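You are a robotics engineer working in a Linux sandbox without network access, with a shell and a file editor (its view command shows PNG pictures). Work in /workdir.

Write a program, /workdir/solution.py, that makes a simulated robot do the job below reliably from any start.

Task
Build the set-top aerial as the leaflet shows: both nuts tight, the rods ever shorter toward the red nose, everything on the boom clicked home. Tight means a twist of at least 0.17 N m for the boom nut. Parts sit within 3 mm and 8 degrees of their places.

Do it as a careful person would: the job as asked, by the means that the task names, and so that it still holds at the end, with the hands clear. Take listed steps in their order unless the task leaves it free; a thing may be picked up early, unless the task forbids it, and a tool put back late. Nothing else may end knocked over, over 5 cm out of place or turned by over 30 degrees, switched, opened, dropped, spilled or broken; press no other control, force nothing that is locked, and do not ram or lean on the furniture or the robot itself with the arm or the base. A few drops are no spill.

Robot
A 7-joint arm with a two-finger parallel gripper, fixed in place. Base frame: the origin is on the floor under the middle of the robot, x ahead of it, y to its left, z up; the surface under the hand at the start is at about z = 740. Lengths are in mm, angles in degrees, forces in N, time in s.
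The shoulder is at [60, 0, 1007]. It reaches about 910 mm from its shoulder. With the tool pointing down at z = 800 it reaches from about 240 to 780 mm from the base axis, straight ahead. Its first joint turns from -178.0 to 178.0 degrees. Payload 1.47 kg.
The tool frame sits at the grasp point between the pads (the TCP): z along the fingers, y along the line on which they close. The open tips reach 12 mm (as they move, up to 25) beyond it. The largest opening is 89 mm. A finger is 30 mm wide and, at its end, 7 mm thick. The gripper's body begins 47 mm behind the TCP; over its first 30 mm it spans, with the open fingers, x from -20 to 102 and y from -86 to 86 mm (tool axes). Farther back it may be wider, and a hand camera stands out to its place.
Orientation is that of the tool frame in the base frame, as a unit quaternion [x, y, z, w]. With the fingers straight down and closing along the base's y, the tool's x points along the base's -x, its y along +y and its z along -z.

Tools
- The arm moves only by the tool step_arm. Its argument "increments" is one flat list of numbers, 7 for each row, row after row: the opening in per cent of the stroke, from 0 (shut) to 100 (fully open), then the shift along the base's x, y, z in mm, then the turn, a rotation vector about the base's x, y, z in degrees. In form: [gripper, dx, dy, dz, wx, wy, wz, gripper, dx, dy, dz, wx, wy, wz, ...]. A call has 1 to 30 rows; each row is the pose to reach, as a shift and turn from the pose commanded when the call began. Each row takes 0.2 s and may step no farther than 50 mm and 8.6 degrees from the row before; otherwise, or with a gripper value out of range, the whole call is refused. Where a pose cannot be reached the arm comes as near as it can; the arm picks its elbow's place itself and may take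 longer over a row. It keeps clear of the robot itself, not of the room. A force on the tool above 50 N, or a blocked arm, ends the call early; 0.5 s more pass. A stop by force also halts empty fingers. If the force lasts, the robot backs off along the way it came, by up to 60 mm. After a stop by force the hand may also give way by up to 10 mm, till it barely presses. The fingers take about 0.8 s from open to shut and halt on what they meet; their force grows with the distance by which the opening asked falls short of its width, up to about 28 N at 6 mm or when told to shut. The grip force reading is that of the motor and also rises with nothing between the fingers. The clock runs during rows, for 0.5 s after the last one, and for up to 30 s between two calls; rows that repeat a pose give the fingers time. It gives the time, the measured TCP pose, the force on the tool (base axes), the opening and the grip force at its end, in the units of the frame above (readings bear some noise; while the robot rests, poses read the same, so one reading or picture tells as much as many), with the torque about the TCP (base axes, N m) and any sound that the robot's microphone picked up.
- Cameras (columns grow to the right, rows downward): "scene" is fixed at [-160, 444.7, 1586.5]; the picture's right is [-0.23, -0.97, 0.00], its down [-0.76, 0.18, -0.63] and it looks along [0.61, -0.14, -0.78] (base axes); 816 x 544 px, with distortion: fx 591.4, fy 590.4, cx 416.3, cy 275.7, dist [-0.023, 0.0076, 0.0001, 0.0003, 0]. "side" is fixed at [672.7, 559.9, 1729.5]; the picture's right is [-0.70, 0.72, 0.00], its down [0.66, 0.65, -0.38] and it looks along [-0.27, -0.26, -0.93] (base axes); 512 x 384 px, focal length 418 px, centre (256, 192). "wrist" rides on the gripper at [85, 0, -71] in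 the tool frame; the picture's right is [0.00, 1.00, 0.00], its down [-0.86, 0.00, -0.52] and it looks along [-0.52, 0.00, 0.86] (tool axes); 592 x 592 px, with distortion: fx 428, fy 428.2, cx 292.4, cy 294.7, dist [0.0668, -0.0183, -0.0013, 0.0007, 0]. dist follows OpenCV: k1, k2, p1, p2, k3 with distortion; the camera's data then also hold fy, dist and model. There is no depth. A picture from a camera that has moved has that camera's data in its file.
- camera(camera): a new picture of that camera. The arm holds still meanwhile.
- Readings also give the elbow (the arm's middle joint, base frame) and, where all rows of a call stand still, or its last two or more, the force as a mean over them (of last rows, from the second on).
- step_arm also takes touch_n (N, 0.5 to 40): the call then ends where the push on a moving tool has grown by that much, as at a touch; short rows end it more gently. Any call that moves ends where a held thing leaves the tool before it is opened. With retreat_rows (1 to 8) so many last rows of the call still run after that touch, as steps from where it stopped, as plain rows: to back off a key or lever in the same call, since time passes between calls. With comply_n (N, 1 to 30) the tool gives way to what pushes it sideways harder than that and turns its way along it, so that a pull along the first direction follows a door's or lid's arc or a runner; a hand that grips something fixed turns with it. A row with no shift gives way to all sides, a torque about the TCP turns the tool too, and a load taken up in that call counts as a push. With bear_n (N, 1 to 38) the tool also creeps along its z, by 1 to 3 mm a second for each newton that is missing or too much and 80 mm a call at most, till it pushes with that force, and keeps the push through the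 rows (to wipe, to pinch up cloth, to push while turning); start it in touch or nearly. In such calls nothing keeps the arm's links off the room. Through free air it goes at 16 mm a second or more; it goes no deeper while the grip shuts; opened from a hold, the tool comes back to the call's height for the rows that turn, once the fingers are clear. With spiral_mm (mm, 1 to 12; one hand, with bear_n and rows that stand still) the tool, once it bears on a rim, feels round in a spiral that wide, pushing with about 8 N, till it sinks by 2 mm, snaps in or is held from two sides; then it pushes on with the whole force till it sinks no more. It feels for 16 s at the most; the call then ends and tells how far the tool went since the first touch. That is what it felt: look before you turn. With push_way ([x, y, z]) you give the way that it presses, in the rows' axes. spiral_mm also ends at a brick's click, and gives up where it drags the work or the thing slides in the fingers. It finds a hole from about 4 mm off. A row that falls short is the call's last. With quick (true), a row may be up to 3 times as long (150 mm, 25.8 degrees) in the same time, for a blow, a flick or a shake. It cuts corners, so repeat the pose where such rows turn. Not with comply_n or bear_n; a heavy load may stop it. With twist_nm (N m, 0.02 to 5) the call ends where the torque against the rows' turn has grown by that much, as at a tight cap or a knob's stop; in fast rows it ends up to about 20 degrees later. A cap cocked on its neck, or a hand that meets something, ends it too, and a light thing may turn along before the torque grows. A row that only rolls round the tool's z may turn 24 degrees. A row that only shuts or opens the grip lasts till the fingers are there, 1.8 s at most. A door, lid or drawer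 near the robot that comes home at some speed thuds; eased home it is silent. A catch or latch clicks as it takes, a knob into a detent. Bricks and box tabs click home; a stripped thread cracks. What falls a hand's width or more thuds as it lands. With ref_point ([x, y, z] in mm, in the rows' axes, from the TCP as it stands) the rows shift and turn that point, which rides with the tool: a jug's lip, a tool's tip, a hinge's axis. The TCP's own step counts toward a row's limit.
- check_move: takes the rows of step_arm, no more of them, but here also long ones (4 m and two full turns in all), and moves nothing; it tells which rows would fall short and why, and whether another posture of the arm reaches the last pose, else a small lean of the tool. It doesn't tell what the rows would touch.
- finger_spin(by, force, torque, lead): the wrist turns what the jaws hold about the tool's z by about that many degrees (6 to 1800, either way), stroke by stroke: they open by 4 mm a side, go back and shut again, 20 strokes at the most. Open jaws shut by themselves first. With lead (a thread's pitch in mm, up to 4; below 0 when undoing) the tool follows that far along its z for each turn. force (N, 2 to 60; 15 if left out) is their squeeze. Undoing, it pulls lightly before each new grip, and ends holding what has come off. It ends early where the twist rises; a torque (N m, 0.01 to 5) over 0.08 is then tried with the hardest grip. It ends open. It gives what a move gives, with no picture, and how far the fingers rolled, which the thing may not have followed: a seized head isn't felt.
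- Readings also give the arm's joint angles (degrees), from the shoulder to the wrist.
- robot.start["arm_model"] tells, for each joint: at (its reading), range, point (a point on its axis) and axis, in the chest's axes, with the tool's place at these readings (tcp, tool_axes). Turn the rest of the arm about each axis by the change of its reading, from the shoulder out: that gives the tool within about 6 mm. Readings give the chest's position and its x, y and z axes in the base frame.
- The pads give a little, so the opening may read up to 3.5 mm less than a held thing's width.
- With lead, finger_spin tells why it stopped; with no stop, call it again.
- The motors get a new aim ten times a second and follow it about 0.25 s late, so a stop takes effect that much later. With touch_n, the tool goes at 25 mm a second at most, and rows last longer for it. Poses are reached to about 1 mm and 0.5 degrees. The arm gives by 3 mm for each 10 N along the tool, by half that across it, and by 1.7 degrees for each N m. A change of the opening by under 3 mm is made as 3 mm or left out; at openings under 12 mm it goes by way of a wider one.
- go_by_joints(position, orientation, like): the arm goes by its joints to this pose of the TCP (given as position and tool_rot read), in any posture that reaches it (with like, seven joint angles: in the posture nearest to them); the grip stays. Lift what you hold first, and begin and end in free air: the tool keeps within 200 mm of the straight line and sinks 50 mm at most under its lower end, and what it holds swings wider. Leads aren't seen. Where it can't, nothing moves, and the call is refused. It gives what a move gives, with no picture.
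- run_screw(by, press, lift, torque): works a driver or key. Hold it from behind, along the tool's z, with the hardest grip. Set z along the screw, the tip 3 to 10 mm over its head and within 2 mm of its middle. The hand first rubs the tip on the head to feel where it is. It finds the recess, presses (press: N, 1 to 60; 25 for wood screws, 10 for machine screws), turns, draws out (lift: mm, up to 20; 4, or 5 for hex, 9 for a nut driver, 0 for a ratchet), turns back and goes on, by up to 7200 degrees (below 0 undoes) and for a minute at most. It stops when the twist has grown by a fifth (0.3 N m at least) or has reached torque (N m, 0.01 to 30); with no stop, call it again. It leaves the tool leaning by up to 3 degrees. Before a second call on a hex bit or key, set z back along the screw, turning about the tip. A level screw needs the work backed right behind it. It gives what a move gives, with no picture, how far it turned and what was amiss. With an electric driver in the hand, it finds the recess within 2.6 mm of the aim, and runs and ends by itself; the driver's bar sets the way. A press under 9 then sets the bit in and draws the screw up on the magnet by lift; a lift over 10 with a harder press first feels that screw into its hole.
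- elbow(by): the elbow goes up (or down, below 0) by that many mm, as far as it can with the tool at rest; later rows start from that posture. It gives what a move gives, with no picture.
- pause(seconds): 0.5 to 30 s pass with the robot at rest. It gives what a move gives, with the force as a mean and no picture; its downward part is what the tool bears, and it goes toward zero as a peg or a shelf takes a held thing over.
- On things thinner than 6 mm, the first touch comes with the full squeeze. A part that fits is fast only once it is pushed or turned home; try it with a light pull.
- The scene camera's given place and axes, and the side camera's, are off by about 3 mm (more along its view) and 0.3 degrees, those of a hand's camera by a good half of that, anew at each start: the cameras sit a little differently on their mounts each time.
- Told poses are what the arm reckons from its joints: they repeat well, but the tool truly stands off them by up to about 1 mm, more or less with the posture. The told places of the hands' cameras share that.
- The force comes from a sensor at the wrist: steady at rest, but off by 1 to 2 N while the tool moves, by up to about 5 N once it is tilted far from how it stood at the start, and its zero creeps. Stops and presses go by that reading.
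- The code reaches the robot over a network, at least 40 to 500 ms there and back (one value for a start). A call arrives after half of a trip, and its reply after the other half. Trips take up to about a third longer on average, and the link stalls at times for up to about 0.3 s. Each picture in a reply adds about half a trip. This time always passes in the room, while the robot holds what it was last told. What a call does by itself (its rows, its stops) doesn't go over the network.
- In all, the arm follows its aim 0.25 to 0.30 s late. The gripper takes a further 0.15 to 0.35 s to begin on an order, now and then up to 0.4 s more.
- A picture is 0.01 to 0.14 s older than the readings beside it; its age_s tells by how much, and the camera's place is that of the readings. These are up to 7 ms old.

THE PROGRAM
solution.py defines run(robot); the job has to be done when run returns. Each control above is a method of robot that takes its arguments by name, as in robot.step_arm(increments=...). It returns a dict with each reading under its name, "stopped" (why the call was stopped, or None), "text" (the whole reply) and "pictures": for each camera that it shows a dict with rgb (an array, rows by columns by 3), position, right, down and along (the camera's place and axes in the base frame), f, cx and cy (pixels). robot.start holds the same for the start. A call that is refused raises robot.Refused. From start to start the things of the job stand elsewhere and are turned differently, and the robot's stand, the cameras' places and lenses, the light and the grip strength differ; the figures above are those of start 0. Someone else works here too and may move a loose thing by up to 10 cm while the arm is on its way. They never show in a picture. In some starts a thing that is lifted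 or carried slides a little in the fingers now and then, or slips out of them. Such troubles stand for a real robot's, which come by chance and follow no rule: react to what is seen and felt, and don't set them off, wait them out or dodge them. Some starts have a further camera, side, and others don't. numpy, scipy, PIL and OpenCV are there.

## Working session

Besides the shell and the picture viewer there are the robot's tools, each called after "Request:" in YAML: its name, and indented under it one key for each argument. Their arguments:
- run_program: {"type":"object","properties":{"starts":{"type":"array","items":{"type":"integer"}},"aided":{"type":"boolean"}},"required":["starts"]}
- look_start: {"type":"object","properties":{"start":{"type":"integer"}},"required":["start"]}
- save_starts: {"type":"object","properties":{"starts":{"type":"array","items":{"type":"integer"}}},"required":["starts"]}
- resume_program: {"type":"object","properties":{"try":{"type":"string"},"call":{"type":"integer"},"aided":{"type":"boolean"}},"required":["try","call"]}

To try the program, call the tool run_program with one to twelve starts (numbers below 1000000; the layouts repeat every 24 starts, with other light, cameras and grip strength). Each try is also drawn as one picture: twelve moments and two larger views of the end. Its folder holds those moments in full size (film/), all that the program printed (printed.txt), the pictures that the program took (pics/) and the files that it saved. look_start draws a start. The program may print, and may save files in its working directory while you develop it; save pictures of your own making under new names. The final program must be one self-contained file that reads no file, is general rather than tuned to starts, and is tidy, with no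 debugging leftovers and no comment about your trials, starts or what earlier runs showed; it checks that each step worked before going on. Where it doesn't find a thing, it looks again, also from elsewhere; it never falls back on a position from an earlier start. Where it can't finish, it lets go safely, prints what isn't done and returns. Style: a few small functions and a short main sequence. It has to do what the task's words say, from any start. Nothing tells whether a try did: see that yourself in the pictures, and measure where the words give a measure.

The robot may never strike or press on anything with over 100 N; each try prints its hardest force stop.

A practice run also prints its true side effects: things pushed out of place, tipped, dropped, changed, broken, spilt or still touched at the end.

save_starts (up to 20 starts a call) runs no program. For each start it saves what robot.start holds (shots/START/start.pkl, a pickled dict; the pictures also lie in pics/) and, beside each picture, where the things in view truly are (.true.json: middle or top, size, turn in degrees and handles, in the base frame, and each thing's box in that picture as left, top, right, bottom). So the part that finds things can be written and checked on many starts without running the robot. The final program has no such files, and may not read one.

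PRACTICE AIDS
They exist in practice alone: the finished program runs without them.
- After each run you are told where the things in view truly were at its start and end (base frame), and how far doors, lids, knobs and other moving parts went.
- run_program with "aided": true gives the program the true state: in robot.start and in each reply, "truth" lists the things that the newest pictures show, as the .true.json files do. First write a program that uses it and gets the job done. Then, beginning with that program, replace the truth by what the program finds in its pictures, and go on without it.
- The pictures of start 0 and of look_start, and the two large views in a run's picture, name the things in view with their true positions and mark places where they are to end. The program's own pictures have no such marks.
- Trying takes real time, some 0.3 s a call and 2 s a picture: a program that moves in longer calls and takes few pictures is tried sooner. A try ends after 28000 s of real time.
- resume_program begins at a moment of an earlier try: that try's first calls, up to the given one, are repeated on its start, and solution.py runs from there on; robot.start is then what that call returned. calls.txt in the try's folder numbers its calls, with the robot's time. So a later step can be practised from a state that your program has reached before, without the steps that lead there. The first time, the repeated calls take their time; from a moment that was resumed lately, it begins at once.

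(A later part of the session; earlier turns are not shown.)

```bash
cd /workdir && wc -l src/*.py && cat src/g_world.py
```

```text
   222 src/a_geometry.py
    76 src/b_parts.py
   195 src/c_vision.py
   204 src/d_arm.py
   121 src/e_bench.py
   143 src/f_find.py
   396 src/g_world.py
   337 src/h_plan.py
   159 src/i_handle.py
   268 src/j_build.py
  2121 total
# ---------------------------------------------------------------- what is known of the scene

ROUGH = (8, 8, 8, 15, 15, 20)
ON_FLOOR = (4, 4, 0.05, 0.01, 0.01, 6)
ON_SEAT = (2, 2, 3, 1, 3, 3)
FINE = (3, 2, 1.5, 1.5)
CLOSE = (12, 8, 5, 3, 2.5, 2, 2)
GOOD_FIT, TIPPED, LEANING = 0.25, 0.85, 0.7
LOW_CARRY = 44


class Part:
    def __init__(self, name):
        self.name, self.shape, self.has_bar = name, SHAPES[name], name in (*RODS, "reflector")
        self.pose, self.flat, self.mounted = None, False, name == "foot"
        self.doubted = self.cluttered = False

    @property
    def place(self):
        return carry(self.pose, self.shape.core)

    @property
    def cloud(self):
        return carry(self.pose, self.shape.cloud)

    def covers(self, point, margin):
        return self.shape.distances(carry(inv(self.pose), [point])).min() < margin

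    def hides(self, points, eye, grow):
        back = inv(self.pose)
        return self.shape.hides(carry(back, points), carry(back, eye), grow)


class Scene:
    """The parts and the board, measured with the hand camera."""

    def __init__(self, arm):
        self.arm, self.board, self.tone, self.in_hand = arm, None, None, None
        self.mounting, self.fixtures, self.failed_grasps = np.eye(4), np.zeros((0, 3)), []
        self.parts = [Part(name) for name in ("foot", "boom", "reflector", *RODS, "box", "lid",
                                              "nut", "nut", "pillar", "pillar")]
        self.foot = self.parts[0]

    def named(self, name):
        return [part for part in self.parts if part.name == name]

    def known(self, but=()):
        return [part for part in self.parts if part.pose is not None and part not in (*but, self.in_hand)]

    def seats(self, step):
        """The poses that a step's part may have when mounted."""
        yaws = range(0, 360, {"boom": 360, "pillar": 15, "nut": 15}.get(step.name, 180))
        return [self.foot.pose @ shift(step.seat) @ turn(Z, yaw) for yaw in yaws]

    def is_seated(self, step, pose):
        """Whether a part at this pose is on its seat, or at least in its guide."""
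        return any(norm((pose - seat)[:2, 3]) < 4 and -4 < (pose - seat)[2, 3] < step.entry + 2
                   and norm(turn_between(seat, pose)) < 12 for seat in self.seats(step))

    def to_do(self):
        return [step for step in STEPS
                if not any(part.mounted and self.is_seated(step, part.pose) for part in self.named(step.name))]

    def near(self, point, but):
        """The known parts that might hide something at a point."""
        return [part for part in self.known(but) if part.covers(point, 70)]

    def hidden(self, part, pose, tool):
        """Whether other parts hide most of a part at this pose from the camera of a tool."""
        points, eye = carry(pose, part.shape.cloud[::3]), (tool @ CAMERA)[:3, 3]
        points = points[np.linalg.norm(points - tool[:3, 3], axis=1) < 130]
        hides = np.zeros(len(points), bool)
        for other in self.near(carry(pose, part.shape.core), [part]):
            hides |= other.hides(points, eye, 1)
        return hides.mean() > 0.6

    def clutter(self, view, point):
        """The area, in square mm, that unknown things take up on the board round a point."""
        area = self.board.area(-6, 2).reshape(-1, 3)
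        area = area[np.linalg.norm((area - point)[:, :2], axis=1) < 42]
        for part in self.known():
            area = area[~part.hides(area, view.eye, 4)]
        amounts = [colour_at([view], colour, area) for colour in ("metal", "black", "red", "orange", "blue")]
        return 4 * int((np.nan_to_num(amounts).max(0) > 0.6).sum()) if len(area) else 0

    def candidates(self, name, views, last):
        """Roughly fitted poses of a part that the views or its last poses suggest, the best first."""
        shape, tried = SHAPES[name], []
        for guess in guesses(name, views, self.board, self.known()) + last:
            place = carry(guess, shape.core)
            screens = [part for part in self.near(place, [self.foot]) if part.mounted]
            tried.append(fit(shape, guess, closest(views, place, 3, screens), ROUGH, (10, 6, 4, 2.5), screens))
        tried.sort(key=lambda pair: -pair[1] * (LEANING if self.laid_flat(name, pair[0]) is None else 1))
        return [pose for pose, _ in tried]

    def identify(self, part, last, candidates, views):
        """Gives a part the best fitting of its last poses, its seats and some candidates; or no pose."""
        shape = part.shape
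        steps = [step for step in STEPS if step.name == part.name
                 and any(other.name == step.base and other.mounted for other in self.known())
                 and not any(other.name == step.name and self.is_seated(step, other.pose) for other in self.known())]
        seats = [shift(Z * 3) @ self.seats(step)[0] for step in steps]
        seats = [fit(shape, seat, closest(views, seat[:3, 3], 5), ON_SEAT, (8, 5), self.near(seat[:3, 3], ()))[0]
                 for seat in seats]
        free = [pose for pose in last + candidates
                if not any(other.covers(carry(pose, shape.core), 2) for other in self.known([self.foot]))]
        fits = [result for result in (self.measure(part, pose, views) for pose in seats + free[:7])
                if self.can_lie(shape, result[0]) or any(alike(result[0], pose, 3, 8) for pose in last)
                or any(self.is_seated(step, result[0]) for step in steps)]
        pose, score, flat = max(fits, key=lambda result: result[1], default=(None, 0, False))
        part.pose, part.flat = (pose if score > GOOD_FIT else None), flat
        NOTE("detect", part.name, round(score, 2), flat, WHERE(self, part))

    def detect(self, parts, views):
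        """Looks for parts anywhere in the views; those that aren't found are left without a pose."""
        last = {part: [] if part.pose is None else [part.pose] for part in parts}
        for part in parts:
            part.pose, part.doubted = None, False
        for name, alikes in itertools.groupby(sorted(parts, key=self.parts.index), lambda part: part.name):
            alikes = list(alikes)
            candidates = self.candidates(name, views, [pose for part in alikes for pose in last[part]])
            for part in alikes:
                self.identify(part, last[part], candidates, views)

    def can_lie(self, shape, pose):
        """Whether a part at this pose rests on something, and is not inside it; a pin may be in a hole."""
        points = carry(pose, shape.cloud[np.abs(shape.cloud[:, :2]).max(1) > 2.5])
        heights = points[:, 2] - self.board.floor(points, 8)
        gap = min([np.where(self.board.past_table(points), np.abs(heights), heights).min(),
                   *(part.shape.distances(carry(inv(part.pose), points)).min() for part in self.known())])
        return -3.7 < gap < BATTEN + 3 and self.board.before_leaflet(points.mean(0)[None]) > -8

    def is_propped(self, part, pose):
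        """Whether a part at this pose touches another, or a batten."""
        points = np.concatenate([self.fixtures, *(other.cloud for other in self.known([part]))])
        return part.shape.distances(carry(inv(pose), points[points[:, 2] > self.board.top + 2])).min(initial=9) < 3

    def floors(self, name):
        return self.board.top + np.array([0, -BOARD_THICKNESS, *[BATTEN] * (name == "boom")])

    def laid_flat(self, name, pose):
        """The pose laid flat on a floor, if it nearly lies so; else None."""
        flat, corners = settled(SHAPES[name], pose, self.floors(name)), SHAPES[name].corners
        return flat if np.abs(carry(flat, corners) - carry(pose, corners))[:, 2].max() < 4.5 else None

    def flat_guesses(self, name, pose):
        """How a part that seems to have this pose may lie flat."""
        if name == "boom":
            return [settled(SHAPES[name], guess, [floor]) for floor in self.floors(name) for guess in boom_rolls(pose)]
        return [flat for flat in [self.laid_flat(name, pose)] if flat is not None]

    def measure(self, part, guess, views):
        """Fits a part in several views; gives its pose, the score and whether it lies flat."""
        shape, place, is_boom = part.shape, carry(guess, part.shape.core), part.name == "boom"
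        others = self.near(place, [part])
        views = closest(views, place, 5, others)

        def best(starts, slack):
            fits = [fit(shape, start, views, slack, (6, 4, *FINE)[not is_boom:], others) for start in starts]
            return max(((pose, score * (0.5 + holes_seen(pose, views) if is_boom and is_upright(pose) else 1))
                        for pose, score in fits), key=lambda result: result[1], default=(None, 0))

        pose, score = best(boom_rolls(guess) if is_boom else [guess], ROUGH)
        score *= LEANING / 2 if is_boom and not self.is_propped(part, pose) else LEANING
        flat, flat_score = best(self.flat_guesses(part.name, pose), ON_FLOOR)
        if flat_score > score:
            return flat, flat_score * (1 if is_upright(flat) else TIPPED), True
        grounded = dropped(shape, pose, self.floors(part.name))
        return (grounded if abs(grounded[2, 3] - pose[2, 3]) < 3.5 else pose), score, False

    def calibrate(self, views, reaches):
        """Finds how the camera sits on the hand, by making all views agree on the parts."""
        parts = self.known()
        slack = np.concatenate([(3, 3, 3, 0.3, 0.3, 0.3), *[ON_FLOOR if part.flat else ROUGH for part in parts],
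                                *[(0.3, 0.3, 0.3, 0.08, 0.08, 0.08)] * len(views)])
        state, first = np.zeros(len(slack)), 6 + 6 * len(parts)
        state[:6] = *self.mounting[:3, 3], *turn_between(np.eye(4), self.mounting)
        for view in views:
            view.pose = view.told @ self.mounting
        for reach in reaches:
            normal, pull = np.diag(slack ** -2.0), -state / slack ** 2
            for (i, part), (j, view) in itertools.product(enumerate(parts), enumerate(views)):
                if match := match_edges(view, part.shape, part.pose, reach, self.near(part.place, [part])):
                    points, normals, offsets, sure, _ = match
                    eye = -pixel_slopes(view, points, normals, view.eye)
                    slopes = np.c_[eye[:, :3] @ view.pose[:3, :3], eye[:, 3:] @ view.pose[:3, :3],
                                   pixel_slopes(view, points, normals, part.place), eye]
                    index = np.r_[0:6, 6 + 6 * i:12 + 6 * i, first + 6 * j:first + 6 * j + 6]
                    weighted = slopes.T * sure / (1 + (offsets / (reach / 2)) ** 2) ** 2 / 2
                    normal[np.ix_(index, index)] += weighted @ slopes
                    pull[index] += weighted @ offsets
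            step = np.linalg.solve(normal, pull)
            state += step
            self.mounting = shift(state[:3]) @ turn(state[3:6])
            for part, move in zip(parts, step[6:first].reshape(-1, 6)):
                part.pose = nudge(part.pose, move, part.place)
            for view, stray in zip(views, state[first:].reshape(-1, 6)):
                view.pose = nudge(view.told @ self.mounting, stray, view.told[:3, 3])

    def calibrate_on_foot(self, views):
        """A first calibration, so that the heights seen can be trusted: the foot rests on the board."""
        foot = self.foot
        for guess in foot_guesses("foot", views, self.board, ()):
            foot.pose, foot.flat = fit(foot.shape, guess, views, ON_FLOOR, (12, 8, 6))[0], True
            self.calibrate(views, (10, 8, 6, 4, *FINE))
            NOTE("he", self.mounting[:3, 3].round(2), turn_between(np.eye(4), self.mounting).round(2))

    @property
    def ceiling(self):
        """The height above which the hand can go anywhere."""
        tops = [carry(part.pose, part.shape.corners)[:, 2].max() for part in self.known()]
        return max(tops + [self.board.top + STUD_TOP]) + 15

    def relief(self, points):
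        """The height that a carried point keeps: low over the board, and in gentle slopes over taller things."""
        low = self.board.top + LOW_CARRY
        tall = np.concatenate([carry(part.pose, part.shape.sparse) for part in self.known()]) + Z * 14
        tall = tall[tall[:, 2] > low]
        slopes = tall[:, 2] - 1.2 * np.maximum(cdist(points[:, :2], tall[:, :2]) - 25, 0)
        return np.maximum(slopes.max(1, initial=low), self.board.leaflet(points))

    def look(self):
        view = self.arm.picture()
        view.pose = view.told @ self.mounting
        self.tone = view.balance(self.tone)
        return view

    def look_at(self, point, distance, bearings, most=3):
        views, self.arm.opening = [], 100
        for pose in lookouts(self.arm, point, distance, bearings)[:most]:
            self.arm.travel(pose, self.ceiling + 20)
            views.append(self.look())
        return views

    def sweep(self, distance, bearings):
        """Views of the whole board and what is round it."""
        return [view for k, x in enumerate((-0.78, 0, 0.78)) for view in self.look_at(
            carry(self.board.pose, (x * self.board.half[0], 0, self.board.top)), distance, bearings[::(-1) ** k])]

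    def strayed(self, views, but):
        """Measures anew the loose parts that the views show; gives those that have left their places."""
        for part in self.known(but):
            if not part.mounted and sum(view.shows(part.place[None], 25)[0] for view in views) > 1:
                pose, score, flat = self.measure(part, part.pose, views)
                if score < 1.5 * GOOD_FIT:
                    NOTE("strayed", part.name, round(score, 2))
                    yield part
                else:
                    part.pose, part.flat = pose, flat

    def foot_shifted(self, views):
        """Whether the views show the foot's place without the foot in it."""
        foot = self.foot
        if foot.pose is None:
            return False
        views = [view for view in views if view.shows(carry(foot.pose, foot.shape.corners)).mean() > 0.4]
        return len(views) > 1 and fit(foot.shape, foot.pose, views, ON_FLOOR, FINE, self.known([foot]))[1] < GOOD_FIT

    def search(self, parts):
        """Looks for parts round their last places, and then everywhere from new sides."""
        places = [part.place for part in parts if part.pose is not None]
        views = [view for place in distinct([(0, place) for place in places], 60)
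                 for view in self.look_at(place, 330, (-50, -310, -180, -100, -260))]
        if self.foot_shifted(views):
            self.find_aerial()
        parts = [*parts, *self.strayed(views, parts)]
        for distance, bearings in ((400, (-45, -315)), (340, (-110, -250)), (460, (-25, -180, -335)), (0, ())):
            if views:
                self.detect(parts, views)
            if not (parts := [part for part in parts if part.pose is None]) or not bearings:
                return
            views += self.sweep(distance, bearings)

    def find_aerial(self):
        """Looks for the foot where it has been shifted to; what is mounted goes with it."""
        foot = self.foot
        views = self.look_at(foot.place, 400, (-50, -310, -180, -100, -260))
        tried = [foot.pose, *foot_guesses("foot", views, self.board, ())]
        pose, score = max((fit(foot.shape, guess, views, (15, 15, *ON_FLOOR[2:]), (24, 16, *CLOSE)) for guess in tried),
                          key=lambda result: result[1])
        NOTE("aerial", round(score, 2), (pose - foot.pose)[:3, 3].round(1))
        if score > GOOD_FIT:
            self.move(foot, pose @ turn(Z, 180 * (pose[:3, 0] @ foot.pose[:3, 0] < 0)))
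        for part in self.parts:
            part.doubted &= not part.mounted

    def move(self, part, pose):
        """Notes a part's new pose; the rest of the aerial goes with a mounted part."""
        change = pose @ inv(part.pose)
        for other in self.known():
            if other is part or (part.mounted and other.mounted):
                other.pose = change @ other.pose

    def sight(self, part, view, slack):
        """Fits a part, with what is mounted on it, to one close view; it has to show near its place."""
        shape, group = part.shape, [part]
        for other in self.known([part]):
            if part.mounted and other.mounted and other.pose[2, 3] > part.pose[2, 3]:
                shape = shape.joined(other.shape, carry(inv(part.pose), other.pose[:3, 3]))
                group.append(other)
        others = self.near(part.place, group) + [other for other in self.parts if other is self.in_hand]
        pose, score = fit(shape, part.pose, [view], slack, CLOSE, others)
        NOTE("sight", part.name, round(score, 2), (carry(pose, part.shape.core) - part.place).round(2), turn_between(part.pose, pose).round(2))
        if score < GOOD_FIT or norm(carry(pose, part.shape.core) - part.place) > 6:
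            part.doubted = True
            raise Setback(f"the {part.name} is not where it should be")
        return pose

    def refresh(self, part, view):
        self.move(part, self.sight(part, view, ON_FLOOR if part.flat else (3, 3, 0.7, 2, 2, 3)))

    def inspect(self, part, point):
        """Measures a part before it is taken at a point; anything unknown there first calls for a look round."""
        view = self.look()
        self.refresh(part, view)
        NOTE("clutter", self.clutter(view, point))
        if not part.cluttered and self.clutter(view, point) > 120:
            part.cluttered = True
            raise Setback("something lies in the way")

    def measure_hold(self, hold, view):
        """Where the held part is in the tool's frame; it may have slid in the fingers."""
        tool, shape = view.tool, self.in_hand.shape
        firm, slid = (fit(shape, tool @ hold, [view], slack, reaches, axes=tool) for slack, reaches in (
            ((1.5, 1, 0.3, 0.1, 0.3, 0.1), CLOSE), ((6, 1, 6, 0.3, 12, 0.3), (24, 16, *CLOSE))))
        apart = np.abs(carry(firm[0], shape.corners) - carry(slid[0], shape.corners)).max()
        pose, score = slid if apart > 2.5 and slid[1] > firm[1] + 0.1 else firm
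        NOTE("hold", self.in_hand.name, "slid" if pose is slid[0] else "firm", *((round(r[1], 2), (inv(tool) @ r[0] - hold)[:3, 3].round(2), turn_between(hold, inv(tool) @ r[0]).round(1)) for r in (firm, slid)))
        if score < GOOD_FIT:
            raise Setback("it does not sit in the fingers as it should")
        self.in_hand.pose = pose
        return inv(tool) @ pose

    def find_board(self):
        """Finds the board from the first picture and a look round from high above it."""
        arm, shoulder = self.arm, self.arm.kinematics.shoulder
        views, place = [View(arm.robot.start["pictures"]["wrist"], Shape(finger_solids(arm.gap)))], arm.pose[:3, 3]
        self.tone = views[0].board_tone()
        if self.tone is not None:
            views[0].balance(self.tone)
            with contextlib.suppress(Setback):
                place = Board(views, TABLE).pose[:3, 3]
        out = (place - shoulder) * (1, 1, 0)
        place = at_level(shoulder + unit(out) * np.clip(norm(out), 350, 520), TABLE + 350)
        poses = [shift(place) @ down(arm.bearing(place) + bearing) for bearing in (-60, -180, -300)]
        with contextlib.suppress(Setback):
            arm.call("go_by_joints", position=place.tolist(), like=arm.kinematics.solve(poses[0]).tolist(),
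                     orientation=Rotation.from_matrix(poses[0][:3, :3]).as_quat().tolist())
        for pose in poses:
            arm.travel(pose, TABLE + 200)
            views.append(arm.picture())
        tones = [tone for view in views if (tone := view.board_tone()) is not None]
        if not tones:
            raise Setback("the board is not in sight")
        self.tone = np.median(tones, 0)
        for view in views:
            view.balance(self.tone)
        self.board = Board(views, TABLE + BOARD_THICKNESS)
        return views

    def feel_board(self):
        """Touches a bare spot of the board to learn its height."""
        arm, spot = self.arm, Room(self, None).spots[0]
        pose = shift(spot + Z * tip_reach(20)) @ down(arm.bearing(spot) - 180)
        arm.opening = opening(20)
        arm.travel(shift(Z * 12) @ pose, self.ceiling)
        arm.move(shift(Z * -12) @ pose, pace=2, touch_n=3)
        rise = arm.pose[2, 3] - pose[2, 3]
        NOTE("board", rise)
        arm.follow(shift(Z * 20) @ arm.aim)
        if abs(rise) < 4:
            self.board.top += rise
            for part in self.known():
                part.pose = shift(Z * rise) @ part.pose

    def survey(self):
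        """Finds the board and the parts, and calibrates the camera on them."""
        views = self.find_board()
        for _ in range(2):
            middle = self.board.pose[:3, 3]
            views += self.sweep(380, (-305, -55))
            self.board = Board(views, self.board.top)
            if norm(self.board.pose[:3, 3] - middle) < 50:
                break
        self.fixtures = self.board.fixtures()
        self.calibrate_on_foot(views)
        self.detect(self.parts, views)
        self.feel_board()
        self.calibrate(views, (4, 3, 2, *FINE[1:]))
        self.detect([part for part in self.parts if not part.flat], views)
        self.search([part for part in self.parts if part.pose is None or not (part.flat and is_upright(part.pose))])
        if self.foot.pose is None:
            raise GiveUp("the foot is nowhere to be seen")
        self.foot.pose = self.foot.pose @ turn(Z, 180 * (self.foot.pose[:3, 0] @ self.board.pose[:3, 0] < 0))
```

```bash
cd /workdir && cat src/f_find.py
```

```text
# ---------------------------------------------------------------- where parts may be

def caps(views, board):
    """The places of small red patches, where their rays from several views meet."""
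    rays, owners = [], []
    for k, view in enumerate(views):
        _, _, stats, centres = cv2.connectedComponentsWithStats(((view.maps["red"] > 0.5) & view.clear).view(np.uint8))
        centres = centres[1:][stats[1:, cv2.CC_STAT_AREA] >= 8]
        if len(centres):
            near = board.overhang(view.at_height(centres, board.top + 14)) < SURROUND
            rays += list(view.rays(centres)[near])
            owners += [k] * near.sum()
    rays, owners = np.reshape(rays, (-1, 3)), np.array(owners, int)
    eyes, heights = np.array([view.eye for view in views])[owners], np.arange(-6.0, 200)
    found = []
    for eye, ray in zip(eyes, rays):
        points = eye + ray * ((board.top + heights - eye[2]) / ray[2])[:, None]
        near = np.maximum(1 - (np.cross(points[:, None] - eyes, rays) ** 2).sum(2) / 3.5 ** 2, 0)
        votes = sum(near[:, owners == k].max(1) for k in set(owners)) - np.abs(heights - 14) / 200
        found.append((votes.max(), points[votes.argmax()]))
    return distinct(found, 6)


def distinct(rated_points, spacing):
    """The best of (rating, point) pairs that lie some way apart, best first."""
    kept = []
    for _, point in sorted(rated_points, key=lambda pair: -pair[0]):
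        if all(norm(point - other) > spacing for other in kept):
            kept.append(point)
    return kept


def lumps(views, colour, board, width, screens):
    """The middles of lumps of a colour about this wide, at any height."""
    area, found = board.area(SURROUND), []
    for z in board.top + np.array([0, 9, 19, 29, 45, 65, 78, 92]):
        level = agreed(views, colour, at_level(area, z), screens).astype(np.float32)
        inner, outer = (cv2.GaussianBlur(level, (0, 0), width / CELL * k) for k in (0.25, 0.9))
        rating = inner - outer
        peaks = (rating == cv2.dilate(rating, disc(width))) & (inner > 0.55) & (rating > 0.2)
        found += zip(inner[peaks] + rating[peaks], at_level(area[peaks], z))
    return distinct(found, width)


def along(origin, way):
    """A pose whose y points this way and whose x is level."""
    pose, across = shift(origin), unit(np.cross(way, Z))
    pose[:3, :3] = np.transpose([across, unit(way), np.cross(across, unit(way))])
    return pose


def bar_guesses(name, views, board, known):
    length, height = (270, 22.6) if name == "reflector" else (RODS[name], BAR_HEIGHT)
    for one, two in itertools.combinations(caps(views, board), 2):
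        if abs(norm(two - one) - (length - 5.5)) < 5:
            line = one + (two - one) * np.r_[0.06:0.36:8j, 0.64:0.94:8j][:, None]
            if agreed(views, "metal", line).mean() > 0.4:
                for roll in (0, 90, 180, 270):
                    yield along((one + two) / 2, two - one) @ turn(Y, roll) @ shift(0, 0, -height)


def boom_guesses(name, views, board, known):
    ways = np.array([turn(Z, yaw) @ turn(Y, pitch) for yaw in range(0, 360, 2) for pitch in (0, -5, 5)])
    stripe = np.stack(np.meshgrid(np.linspace(-365, -20, 12), (0, -19, 19), 0), -1).reshape(3, 12, 3)
    found = []
    for nose in caps(views, board):
        metal = agreed(views, "metal", nose + np.einsum("wij,skj->wski", ways[:, :3, :3], stripe)).mean(2)
        rating = metal[:, 0] - metal[:, 1:].mean(1)
        found.append((rating.max(), shift(nose) @ ways[rating.argmax()]))
    for _, pose in sorted(found, key=lambda pair: -pair[0])[:3]:
        yield from (pose @ turn(X, roll) @ shift(-190, 0, -9) for roll in (0, 90))


def boom_rolls(pose):
    """The boom at this pose, upright and on its side; its shiny faces make the two look alike."""
    rolled = [pose @ shift(Z * BOOM_TOP / 2) @ turn(X, roll) @ shift(Z * -BOOM_TOP / 2) for roll in (0, 90, 180, 270)]
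    return sorted(rolled, key=lambda guess: -guess[2, 2])[:2]


def holes_seen(pose, views):
    """The share of an upright boom's holes that show as dark spots where they should."""
    holes = carry(pose, [middle for middle, _, way in SHAPES["boom"].holes if way > 0])
    dark = []
    for view in views:
        if len(shown := holes[view.shows(holes)]):
            hole, *beside = (view.read(view.rgb, view.pixels(shown + x * pose[:3, 0])).mean(1) for x in (0, 9, -9))
            dark += list(hole < 0.7 * np.minimum(*beside))
    return np.mean(dark or 0.5)


def foot_guesses(name, views, board, known):
    area = board.area(0)
    dark = agreed(views, "iron", at_level(area, board.top + PLATE_TOP)) > 0.5
    dark = cv2.morphologyEx(dark.view(np.uint8), cv2.MORPH_CLOSE, disc(9))
    patch = largest_patch(cv2.morphologyEx(dark, cv2.MORPH_OPEN, disc(45)))
    if patch.any():
        yield rectangle(area[patch], board.top)[0]


def lump_guesses(name, views, board, known):
    shape = SHAPES[name]
    if shape.round[0].any():
        attitudes = [turn(X, roll) for roll in ((0,) if name in EITHER_WAY_UP else (0, 180))]
        attitudes += [turn(Z, yaw) @ turn(Y, 90) for yaw in range(0, 360, 30)]
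    else:
        attitudes = [turn(Z, yaw) @ turn(X, roll) for roll in (0, 180) for yaw in range(0, 180, 30)]
        attitudes += [turn(Z, yaw) @ turn(axis, 90) for axis in (X, Y) for yaw in range(0, 360, 30)]
    screens = [part for part in known if part.mounted and part.name != "foot"]
    for colour in dict.fromkeys(shape.colours):
        solid, middles = shape.middles[shape.colours == colour][0], lumps(views, colour, board, 22, screens)
        alikes = [part for part in known if colour in part.shape.colours]
        for middle in [point for point in middles if not any(part.covers(point, 3) for part in alikes)][:6]:
            yield from (shift(middle) @ attitude @ shift(-solid) for attitude in attitudes
                        if colour == shape.colours[0] or attitude[2, 2] < -0.5)


def guesses(name, views, board, known):
    """Rough poses of a part that the views suggest, leaving out the places of known parts."""
    finder = {"foot": foot_guesses, "boom": boom_guesses, "reflector": bar_guesses}.get(name, lump_guesses)
    poses = (bar_guesses if name in RODS else finder)(name, views, board, known)
    return [pose for pose in poses if not any(part.covers(carry(pose, SHAPES[name].core), 1) for part in known)]


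def closest(views, point, count, others=()):
    """The views that show a point from the least distance; last come those in which other parts hide it."""
    def rank(view):
        return any(other.hides(point[None], view.eye, 0)[0] for other in others), norm(view.eye - point)

    return sorted([view for view in views if view.shows(point[None], 25)[0]] or views, key=rank)[:count]


def dropped(shape, pose, floors):
    """The pose moved up or down onto the nearest of the floors."""
    drops = np.asarray(floors) - carry(pose, shape.cloud)[:, 2].min()
    return shift(Z * drops[np.abs(drops).argmin()]) @ pose


def settled(shape, pose, floors):
    """The pose tipped onto its nearest face, on the nearest of the floors."""
    up = pose[:3, np.abs(pose[2, :3]).argmax()]
    return dropped(shape, righted(pose, up * np.sign(up[2]), carry(pose, shape.middle)), floors)
```

```bash
cd /workdir && cat src/h_plan.py src/e_bench.py
```

```text
# ---------------------------------------------------------------- grips and places

Grip = collections.namedtuple("Grip", "tool width gap cost")
Grip.__doc__ = "The tool's pose in a part's frame, the width held, the opening to come with, a cost."
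ROOM_NEEDED, AMPLE_ROOM, HOVER, OFF_CENTRE, RUN_UP = 1.5, 4, 40, 20, 4
NUT_WRIST = -135
TILTS = (0, 15, -15, 30, -30, 45)
ESCAPES = [0 * X] + [way * far for far in (40, 90, 150) for way in circle(X, Y, 8)]


def tool_at(anchor, closing, tilt, depth, width, aside=0):
    """The tool coming from above with its tips so far past an anchor; a tilt lifts the camera."""
    pose, across = shift(anchor), unit(np.cross(Z, closing))
    pose[:3, :3] = np.transpose([across, closing, np.cross(across, closing)])
    return pose @ turn(Y, tilt) @ shift(aside, 0, depth - tip_reach(width))


def hovering(tool):
    return tool @ shift(0, 0, -HOVER)


def mounting_grips(name):
    """The grips from above that leave the fingers room where the part goes; leaning adds reach."""
    tips, widths, offsets = {
        "pillar": (22, dict.fromkeys(range(0, 180, 15), 20), (0,)),
        "nut": (4.5, dict.fromkeys(range(0, 180, 15), 24), (0,)),
        "boom": (3, {90: 20}, (0, -25, 25, -45, 45)),
        "box": (18, {90: 33.6}, (0,)),
        "lid": (7.5, {90: 34, 0: 24}, (0,)),
        "reflector": (35, {0: 6.8}, (0,)),
    }.get(name, (19.3, {0: 18}, (0,)))
    tilts = (0, 8, -8, 15, -15) if name in (*RODS, "reflector") else (0,)
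    return [Grip(tool_at((x, 0, tips + abs(tilt) / 6.5), turn(Z, yaw + flip)[:3, 0], tilt, 0, width),
                 width, width + spare, abs(x) / 10 + abs(tilt) + cost)
            for (yaw, width), flip, x, tilt in itertools.product(widths.items(), (0, 180), offsets, tilts)
            for spare, cost in ((13, 0), (9, 1), (6, 3))]


def bar_holds(part, pose):
    """Anchor, closing way, depth, width and cost of the holds on a bar beside its saddle."""
    level, end = unit(np.cross(pose[:3, 1], Z)), part.shape.high[1] - 14
    heights = (BAR_HEIGHT,) if part.name in RODS else (22.6, 57.6)
    for z, y, side, lean, depth in itertools.product(heights, {34, 46, min(70, end), end}, (1, -1),
                                                     (0, 10, -10, 15, -15, 20, -20, 30, -30), (5, 3, 1.5)):
        yield (carry(pose, (0, side * y, z)), turn(pose[:3, 1], lean)[:3, :3] @ level, depth, 6.8,
               OFF_CENTRE + abs(lean) / 15 + y / 30 + 5 / depth)


def face_holds(part, pose):
    """The same for the holds across a part's body."""
    shape = part.shape
    if part.name == "reflector" and is_upright(pose):
        yield carry(pose, (0, 0, 57.6)), pose[:3, 0], 20, 6.8, 0
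    body = shape.corners[np.abs(shape.corners[:, 1]) < 18]
    low, high = body.min(0), body.max(0)
    top = pose[2, :3] @ shape.core + np.abs(pose[2, :3]) @ shape.halves[0] + pose[2, 3]
    for way in [Z, *(circle(X, Y, 24)[:12] if shape.round[0].any() else (X, Y))]:
        width, slant = (high - low)[np.abs(way).argmax()], abs(pose[2, :3] @ way)
        anchor = carry(pose, shape.core + way * (way @ ((low + high) / 2 - shape.core)))
        if slant < 0.72 and width < 65 and not (part.has_bar and way[1]):
            yield from ((anchor, pose[:3, :3] @ way, depth, width, slant * 6 + 0.8 + (9 - depth) ** 2 / 30)
                        for depth in (9, 6, 3, 0, -3, -5.5) if anchor[2] - depth < top - 3)


def moving_grips(part, pose):
    """All sorts of grips on a part that lies like this, the plainest first.

    Tilted fingers take a bar with their low corners; where there is no room, their edges take any part.
    """
    holds = [*face_holds(part, pose), *(bar_holds(part, pose) if part.has_bar else ())]
    grips, to_part = [], inv(pose)
    for (anchor, closing, depth, width, cost), flip, tilt in itertools.product(holds, (1, -1), TILTS):
        for aside in (9 * np.sign(tilt),) if cost > OFF_CENTRE else (0, 11, -11):
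            tool = to_part @ tool_at(anchor, closing * flip, tilt, depth, width, aside)
            grips += [Grip(tool, width, width + spare, cost + abs(tilt) / 12 + 4 * (abs(aside) > 9) - spare / 5)
                      for spare in (13, 7, 4.5)]
    return sorted(grips, key=lambda grip: grip.cost)


def pushers(part, way):
    """Grips that hold nothing: a finger tip low behind a part, to push it this way; an open hand reaches further."""
    cloud, base = part.cloud, part.cloud[:, 2].min()
    for aside, lean, side, yaw, gap in itertools.product((0, 9, -9), (0, 20, 45, -20), (0, 20, -20),
                                                         range(0, 360, 90), (0, 55)):
        if (not gap or (lean > 0 and yaw % 180)) and (not aside or yaw % 180):
            hand, tool = hand_shape(gap), turn(Z, heading(way)) @ turn(Y, -lean) @ turn(X, side) @ down(yaw)
            tip = carry(tool, (aside, -np.sign(tool[2, 1]) * gap * 0.56, tip_reach(gap)))
            tool = shift(*(part.place - tip)[:2], base + 3 - carry(tool, hand.corners)[:, 2].min()) @ tool
            enter, leave = hand.crossings(carry(inv(tool), cloud), -way[None] @ tool[:3, :3], 0)
            contacts = np.where(leave > enter, enter, np.inf).min(1)
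            if contacts.min() < 10 and cloud[contacts.argmin(), 2] < base + 22:
                yield Grip(inv(part.pose) @ shift(way * (contacts.min() - RUN_UP)) @ tool, gap, gap, 0)


def unlike(pairs, count):
    """The first few pairs whose grips differ by more than their depth and opening."""
    kept = []
    for pair in pairs:
        if not any(alike(pair[0].tool, other, 5, 5) for other in kept):
            kept.append(pair[0].tool)
            yield pair
            if len(kept) == count:
                return


def better_attitudes(part, pose):
    """Lists of attitudes nearer to upright, the best first, each with how far the hand may dip under the part.

    A part left a little short of an attitude tips into it by itself; a flat one only from very near it.
    The hand can dip beside the board, or if the part is let go just above it.
    """
    attitude = shift(-pose[:3, 3]) @ pose
    ups = [attitude[:3, 2] * way for way in ((1, -1) if part.name in EITHER_WAY_UP else (1,))]
    tilt = min(angle(up, Z) for up in ups)
    shorts = (0, 8, 15) if part.name in RODS else (0, 8, 43) if part.name == "boom" else (0, 8)
    for dip, short in itertools.product((0, BOARD_THICKNESS), shorts):
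        if tilt < 135 and (not short or tilt > max(30, short + 10)):
            yield [turn(unit(np.cross(up, Z)), angle(up, Z) - short) @ attitude
                   for up in ups if angle(up, Z) < 135], dip
    if tilt > 135:
        axes = [attitude[:3, k] * way for k in ((1,) if part.has_bar else (0, 1)) for way in (1, -1)]
        tries = list(itertools.product((0, 12, 24, 32), (0, BOARD_THICKNESS), (0,)))
        for short, dip, drop in tries[:4] + [(12, 15, 7), (12, 14, 14)] if part.name in ("nut", "lid") else tries:
            yield [shift(Z * drop) @ turn(axis, tilt - 90 - short) @ attitude for axis in axes
                   if angle((turn(axis, tilt - 90) @ attitude)[:3, 2], Z) < 100], dip


class Room:
    """What the hand and a part in it have to keep clear of."""

    def __init__(self, scene, part, to_come=()):
        self.scene, self.arm, self.board, self.part, self.ceiling = scene, scene.arm, scene.board, part, scene.ceiling
        others, self.dead_ends = scene.known([part]), set()
        self.support = BATTEN if part and part.name == "boom" else 0
        self.points = np.concatenate([scene.fixtures, *to_come, *(other.cloud for other in others)])
        self.loose = np.concatenate([np.zeros((0, 3)), *(other.cloud for other in others if not other.mounted)])

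    def distance(self, shape, pose, points, most=8):
        local = pose[:3, :3].T @ points.T - (pose[:3, 3] @ pose[:3, :3])[:, None]
        near = ((local > shape.low[:, None] - most) & (local < shape.high[:, None] + most)).all(0)
        return shape.distances(local[:, near].T).min(initial=most)

    def headroom(self, tool, *gaps):
        """How far the hand stays above the floor and in front of the leaflet behind the board."""
        corners = carry(tool, np.concatenate([hand_shape(gap).corners for gap in gaps]))
        return min((corners[:, 2] - self.board.floor(corners)).min(), self.board.before_leaflet(corners))

    def hand_room(self, grip, pose):
        """The room round the hand when it takes the part at this pose; 0 if it can't."""
        tool = pose @ grip.tool
        if (self.headroom(tool, grip.gap, grip.width) < ROOM_NEEDED
                or self.distance(hand_shape(grip.gap), grip.tool, self.part.shape.cloud) < ROOM_NEEDED
                or self.distance(hand_shape(grip.width), grip.tool, self.part.shape.cloud) < -1):
            return 0
        room = self.distance(hand_shape(grip.gap), tool, self.points)
        failures = sum(alike(tool, other, 8, 20) for other in self.scene.failed_grasps)
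        return room if room > ROOM_NEEDED and failures < 2 and self.arm.reaches(tool) else 0

    def apart(self):
        """The points that the part doesn't touch as it lies."""
        return self.points[self.part.shape.distances(carry(inv(self.part.pose), self.points)).min(1) > 2]

    def clear(self, grip, loaded, points, *stations):
        """Whether the hand, with the part or without it, can go through these stations."""
        hand = hand_shape(grip.width if loaded else grip.gap)
        return all(self.distance(hand, step, points) > ROOM_NEEDED
                   and (not loaded or self.distance(self.part.shape, step @ inv(grip.tool), self.apart) > 0.5)
                   for a, b in zip(stations, stations[1:]) for step in between(a, b, 12))

    def way_out(self, grip, pose, loaded):
        """Stations that take the hand, with the part or without it, to where it can rise freely."""
        points = self.points if loaded else np.r_[self.points, carry(pose, self.part.shape.cloud)]
        tool, clear = pose @ grip.tool, functools.partial(self.clear, grip, loaded, points)
        for first in (shift(Z * 5) @ tool, shift(Z * 2) @ tool) if loaded else (hovering(tool),):
            for aside in ESCAPES if clear(tool, first) else ():
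                out = shift(aside) @ first
                if (clear(first, out, self.arm.raised(out, self.ceiling)) and self.arm.reaches(out)
                        and (top := self.arm.overhead(out, self.ceiling + 30)) and clear(out, top[0])):
                    return first, out
        return None

    def can_take(self, grip, pose, room=ROOM_NEEDED):
        return (self.hand_room(grip, pose) > room
                and self.way_out(grip, pose, False) and self.way_out(grip, pose, True))

    def mounting_grip(self, pose, seats):
        """The best grip with which the part can be taken from a pose to one of its seats, or None."""
        if angle(pose[:3, 2], Z) > 12:
            return None
        rated, wrist = [], NUT_WRIST * (self.part.name == "nut")
        for grip in mounting_grips(self.part.name):
            if (room := self.hand_room(grip, pose)) > ROOM_NEEDED:
                tool = pose @ grip.tool
                rated.append((min(room, 5) - grip.cost - 3 * self.scene.hidden(self.part, pose, hovering(tool))
                              - abs(self.arm.kinematics.solve(tool)[6] - wrist) / 60, grip))
        rated.sort(key=lambda pair: -pair[0])
        return next((grip for _, grip in rated if self.can_take(grip, pose)
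                     and any(self.arm.reaches(shift(Z * 36) @ seat @ grip.tool) for seat in seats)), None)

    def spots(self):
        """Free places on the board within easy reach, the roomiest first."""
        grid = self.board.area(-22, 12).reshape(-1, 3)
        radius = np.linalg.norm((grid - self.arm.kinematics.shoulder)[:, :2], axis=1)
        room = cKDTree(self.points[self.points[:, 2] > self.board.top + 2, :2]).query(grid[:, :2])[0]
        rating = (np.minimum(room, 65) + np.minimum(-self.board.overhang(grid), 55)
                  - np.maximum(np.abs(radius - 500) - 100, 0) / 3)
        if self.part:
            rating -= np.linalg.norm(grid - self.part.place, axis=1) / 14
        rim = self.board.overhang(grid) > -26
        return [spot for chosen, count in ((room > 28, 20), (rim & (room > 28), 12))
                for spot in distinct(zip(rating[chosen], grid[chosen]), 40)[:count]]

    def dip(self, grip, attitude):
        """How far under the part, in this attitude, the hand needs room."""
        hand = np.r_[hand_shape(grip.gap).corners, hand_shape(grip.width).corners]
        return (carry(attitude, self.part.shape.cloud)[:, 2].min() + ROOM_NEEDED + 0.5
                - carry(attitude @ grip.tool, hand)[:, 2].min())

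    def suited(self, grips, attitudes, dip):
        """The grips with which the part can be set down in some of the attitudes, each with those."""
        pairs = ((grip, [attitude for attitude in attitudes if self.dip(grip, attitude) <= dip]) for grip in grips)
        return (pair for pair in pairs if pair[1])

    def turning_grips(self, attitude):
        """A few grips with which the part, left in this attitude, can be turned nearer to upright."""
        lying = settled(self.part.shape, attitude, [0])
        grips = [grip for grip in moving_grips(self.part, lying) if self.dip(grip, lying) <= 0]
        choices = (list(unlike(self.suited(grips, *option), 8)) for option in better_attitudes(self.part, lying))
        return [grip for grip, _ in next(filter(None, choices), [])]

    def can_turn(self, pose, turning_grips):
        return any(self.can_take(grip, pose, AMPLE_ROOM + 2) for grip in turning_grips)

    def placings(self, attitude):
        """Poses of the part in an attitude at the free spots. The boom goes on its rack, or wholly on the board."""
        shape, board, is_boom = self.part.shape, self.board, self.part.name == "boom"
        laid = dropped(shape, attitude, [self.support + attitude[2, 3]])
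        laid, long = shift(*-carry(attitude, shape.core)[:2], 0) @ laid, 0 if is_boom else 1
        spots = [at_level(board.rack[:3, 3], board.top)] * is_boom + self.spots
        for spot, yaw in itertools.product(spots, sorted(range(-180, 180, 10 if is_boom else 30), key=abs)):
            pose = shift(spot) @ turn(Z, heading(board.pose[:, long]) - heading(laid[:, long]) + yaw) @ laid
            if not is_boom or board.overhang(carry(pose, shape.corners)).max() < 15:
                yield pose

    def resting_poses(self, grip, attitude, berth):
        """Where the part, held like this, can be set down in an attitude, so far from other loose parts."""
        shape, berth = self.part.shape, 4 if self.part.name == "boom" else berth
        things = self.points[self.points[:, 2] > self.board.top + self.support + 2]
        return (pose for pose in self.placings(attitude)
                if self.headroom(pose @ grip.tool, grip.gap, grip.width) > ROOM_NEEDED
                and self.distance(shape, pose, things) > 4 and self.distance(shape, pose, self.loose, berth + 1) > berth
                and self.arm.reaches(shift(Z * 220) @ pose @ grip.tool) and self.can_take(grip, pose, 3))

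    def stopover(self, grip, attitude, berth, seats):
        """A resting pose from which the part can be mounted, or else turned further; or None."""
        turning = functools.cache(lambda: self.turning_grips(attitude))
        for pose in itertools.islice(self.resting_poses(grip, attitude, berth), 60):
            lying = settled(self.part.shape, pose, [self.board.top + self.support])
            if pose.tobytes() not in self.dead_ends and (
                    self.mounting_grip(lying, seats) if is_upright(lying) else self.can_turn(lying, turning())):
                return pose
            self.dead_ends.add(pose.tobytes())
        return None

    def grips(self):
        return [grip for grip in moving_grips(self.part, self.part.pose)
                if self.headroom(self.part.pose @ grip.tool, grip.gap, grip.width) > ROOM_NEEDED]

    def best_grips(self):
        """An upright part is best taken by its middle; one that has tipped over may need any grip."""
        return [grip for grip in self.grips if grip.cost < OFF_CENTRE / 2 or not is_upright(self.part.pose)]

    def hems_in(self, seats):
        pose = self.part.pose
        return not (self.mounting_grip(pose, seats) or any(self.can_take(grip, pose, 2.5) for grip in self.best_grips))

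    def rearrangement(self, seats, later):
        """A grip, and a pose to set the part down in, that bring it closer to being mountable; or None."""
        pose, unturned = self.part.pose, shift(-self.part.pose[:3, 3]) @ self.part.pose
        options = list(better_attitudes(self.part, pose))
        if not (is_upright(pose) or self.can_turn(pose, self.turning_grips(unturned))):
            options += [([unturned], dip) for dip in (0, BOARD_THICKNESS)]
        demands = ((self.best_grips, AMPLE_ROOM, 25), (self.best_grips, ROOM_NEEDED, 25), (self.grips, ROOM_NEEDED, 6))
        verdicts = {}

        def takeable(grip, room):
            if id(grip) not in verdicts:
                verdicts[id(grip)] = self.hand_room(grip, pose) if self.can_take(grip, pose) else 0
            return verdicts[id(grip)] > room

        for (grips, room, berth), (attitudes, dip) in itertools.product(demands, options):
            pairs = (pair for pair in self.suited(grips, attitudes, dip) if takeable(pair[0], room))
            for grip, choice in unlike(pairs, 12 if dip else 6):
                for attitude in choice:
                    if (rest := later.stopover(grip, attitude, berth, seats)) is not None:
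                        return grip, rest
        return None

    def slides(self):
        """The shifts that the part is free to make on what it lies on, and that leave it easier to take; best first."""
        part, foot, base, rated = self.part, self.scene.foot, self.part.cloud[:, 2].min(), []
        things = cKDTree(self.points[self.points[:, 2] > base + 3, :2])
        plain = [grip for grip, _ in unlike(zip(self.grips, self.grips), 12)]

        def ease(slide):
            return (min(things.query((part.place + slide)[:2])[0], 35) - norm(slide) / 20
                    + 30 * any(self.can_take(grip, shift(slide) @ part.pose, 3) for grip in plain))

        for way in circle(X, Y, 16):
            for slide in np.arange(6, 103, 8)[:, None] * way:
                place = at_level(part.place + slide, foot.place[2])
                if (self.distance(part.shape, shift(slide + Z * 1.5) @ part.pose, self.apart) < 0.5
                        or self.board.overhang(place) > max(self.board.overhang(part.place), -25)
                        or (base > self.board.top + 9 and not foot.covers(place, -5))):
                    break
                rated.append((ease(slide), slide))
        now = ease(0 * X)
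        return [slide for rating, slide in sorted(rated, key=lambda pair: -pair[0]) if rating > now + 2]

    def shove(self):
        """A finger's pose behind the part, and a shift that pushes the part further into the open; or None."""
        pose, ready = self.part.pose, {}
        for slide in self.slides():
            way = unit(slide).round(4)
            if tuple(way) not in ready:
                ready[tuple(way)] = [grip for grip in pushers(self.part, way)
                                     if self.hand_room(grip, pose) and self.way_out(grip, pose, False)]
            for grip in ready[tuple(way)]:
                end = shift(slide + way * RUN_UP) @ pose @ grip.tool
                if (self.clear(grip, False, self.points, pose @ grip.tool, end) and self.arm.reaches(end)
                        and self.headroom(end, grip.gap) > ROOM_NEEDED):
                    return grip, slide
        return None
# ---------------------------------------------------------------- the work table

CELL = 3
SURROUND = 130
TABLE, BOARD_THICKNESS, BATTEN = 740, 8, 8
LEAFLET_SLOPE = np.radians(57)
GROUND = np.stack(np.meshgrid(np.arange(-300, 1000, CELL), np.arange(-900, 1000, CELL)), -1).astype(float)


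def at_level(points, z):
    return np.concatenate([points[..., :2], np.full(points.shape[:-1] + (1,), float(z))], -1)


def colour_at(views, colour, points, screens=()):
    """How much of a colour each view shows at each point; nan where it doesn't show the point."""
    flat = points.reshape(-1, 3)
    amounts = np.full((len(views), len(flat)), np.nan, np.float32)
    for amount, view in zip(amounts, views):
        pixels = np.rint(view.pixels(flat)).astype(int)
        shown = ((pixels >= 0) & (pixels < view.size)).all(1)
        columns, rows = pixels[shown].T
        amount[shown] = view.unexplained(colour, screens)[rows, columns]
    return amounts.reshape(len(views), *points.shape[:-1])


def agreed(views, colour, points, screens=()):
    """How far the views agree that these points have a colour; some parts may screen them off."""
    amounts = colour_at(views, colour, points, screens)
    return np.nansum(amounts, 0) / (np.isfinite(amounts).sum(0) + 0.3)


def disc(diameter):
    return cv2.getStructuringElement(cv2.MORPH_ELLIPSE, (int(diameter / CELL) | 1,) * 2)


def largest_patch(mask):
    count, labels, stats, _ = cv2.connectedComponentsWithStats(mask.astype(np.uint8))
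    return (labels == 1 + stats[1:, cv2.CC_STAT_AREA].argmax()) if count > 1 else mask > 0


def rectangle(points, z):
    """The pose, x along the longer side, and the half sides of the rectangle round points."""
    middle, sides, yaw = cv2.minAreaRect(points[:, :2].astype(np.float32))
    return shift(*middle, z) @ turn(Z, yaw + 90 * (sides[1] > sides[0])), np.sort(sides)[::-1] / 2


class Board:
    """The blue board that the kit lies on; its y points away from the robot."""

    half = np.array([360.0, 163.0])

    def __init__(self, views, top):
        amounts = colour_at(views, "board", at_level(GROUND, top))
        blue = (np.nansum(amounts - 0.4, 0) / (np.isfinite(amounts).sum(0) + 0.5)).astype(np.float32)
        rough = max(self.match(blue, yaw) for yaw in range(0, 180, 3))[1]
        rating, yaw, cell = max(self.match(blue, rough + change) for change in np.arange(-2, 2.1, 0.25))
        NOTE("board", round(rating), yaw)
        if rating < 150:
            raise Setback("the board is not in sight")
        self.pose, self.top = shift(*GROUND.reshape(-1, 2)[cell], 0) @ turn(Z, yaw), top
        self.pose = self.pose @ turn(Z, 180 * (self.pose[:2, 1] @ self.pose[:2, 3] < 0))

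    def match(self, blue, yaw):
        """Where on a map of blueness the board's outline, turned so, fits best: rating, turn and cell."""
        offsets = np.stack(np.meshgrid(*[np.arange(-414, 415, CELL)] * 2), -1) @ turn(Z, yaw)[:2, :2]
        outside = (np.abs(offsets) - self.half).max(-1)
        template = np.where(np.abs(outside) < 15, -np.clip(outside / CELL, -1, 1), 0.05 * (outside < 0))
        rating = cv2.filter2D(blue, -1, template.astype(np.float32), borderType=cv2.BORDER_CONSTANT)
        return rating.max(), yaw, rating.argmax()

    @property
    def rack(self):
        """The pose of the boom when it lies on the two battens along the board's front."""
        return self.pose @ shift(0, -121, self.top + BATTEN)

    def fixtures(self):
        """Points on the battens and along the rim."""
        area = self.area(0).reshape(-1, 3)
        on_batten = (np.abs(np.abs(carry(inv(self.rack), area)[:, :2]) - (127.5, 0)) < (6, 23)).all(1)
        return np.r_[area[on_batten] + Z * BATTEN, area[self.overhang(area) > -CELL / 2 - 1]]

    def overhang(self, points):
        """How far points lie outside the board's rim; below 0 inside."""
        return (np.abs(carry(inv(self.pose), points)[..., :2]) - self.half).max(-1)

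    def past_table(self, points):
        """Which points lie beyond the table's edge, close in front of the board."""
        return carry(inv(self.pose), points)[:, 1] < -self.half[1] - 25

    def leaflet(self, points):
        """The height, under each point, of the slope on which the leaflet leans back from behind the board."""
        x, y, _ = carry(inv(self.pose), points).T
        return np.where(np.abs(x) < 260, TABLE + (y - self.half[1] - 20) * np.tan(LEAFLET_SLOPE), 0)

    def before_leaflet(self, points):
        """How far points stay in front of the leaflet."""
        return (points[:, 2] - self.leaflet(points)).min() * np.cos(LEAFLET_SLOPE)

    def floor(self, points, inset=0):
        return self.top - BOARD_THICKNESS * (self.overhang(points) > -inset)

    def area(self, margin, spacing=CELL):
        """A grid of points over the board and so far round it."""
        x, y = (np.arange(-half - margin, half + margin + 1, spacing) for half in self.half)
        return carry(self.pose, np.stack(np.meshgrid(x, y, self.top), -1)[:, :, 0])


def lookouts(arm, point, distance, bearings):
    """For each bearing, counted from the arm's, a reachable pose whose camera faces the point."""
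    poses = []
    for bearing in bearings:
        for lean in (0, -15, 15, -30):
            attitude = down(arm.bearing(point) + bearing) @ turn(Y, lean)
            camera = attitude @ CAMERA
            pose = shift(point - distance * camera[:3, 2] - camera[:3, 3]) @ attitude
            if arm.reaches(pose):
                poses.append(pose)
                break
    return poses
```

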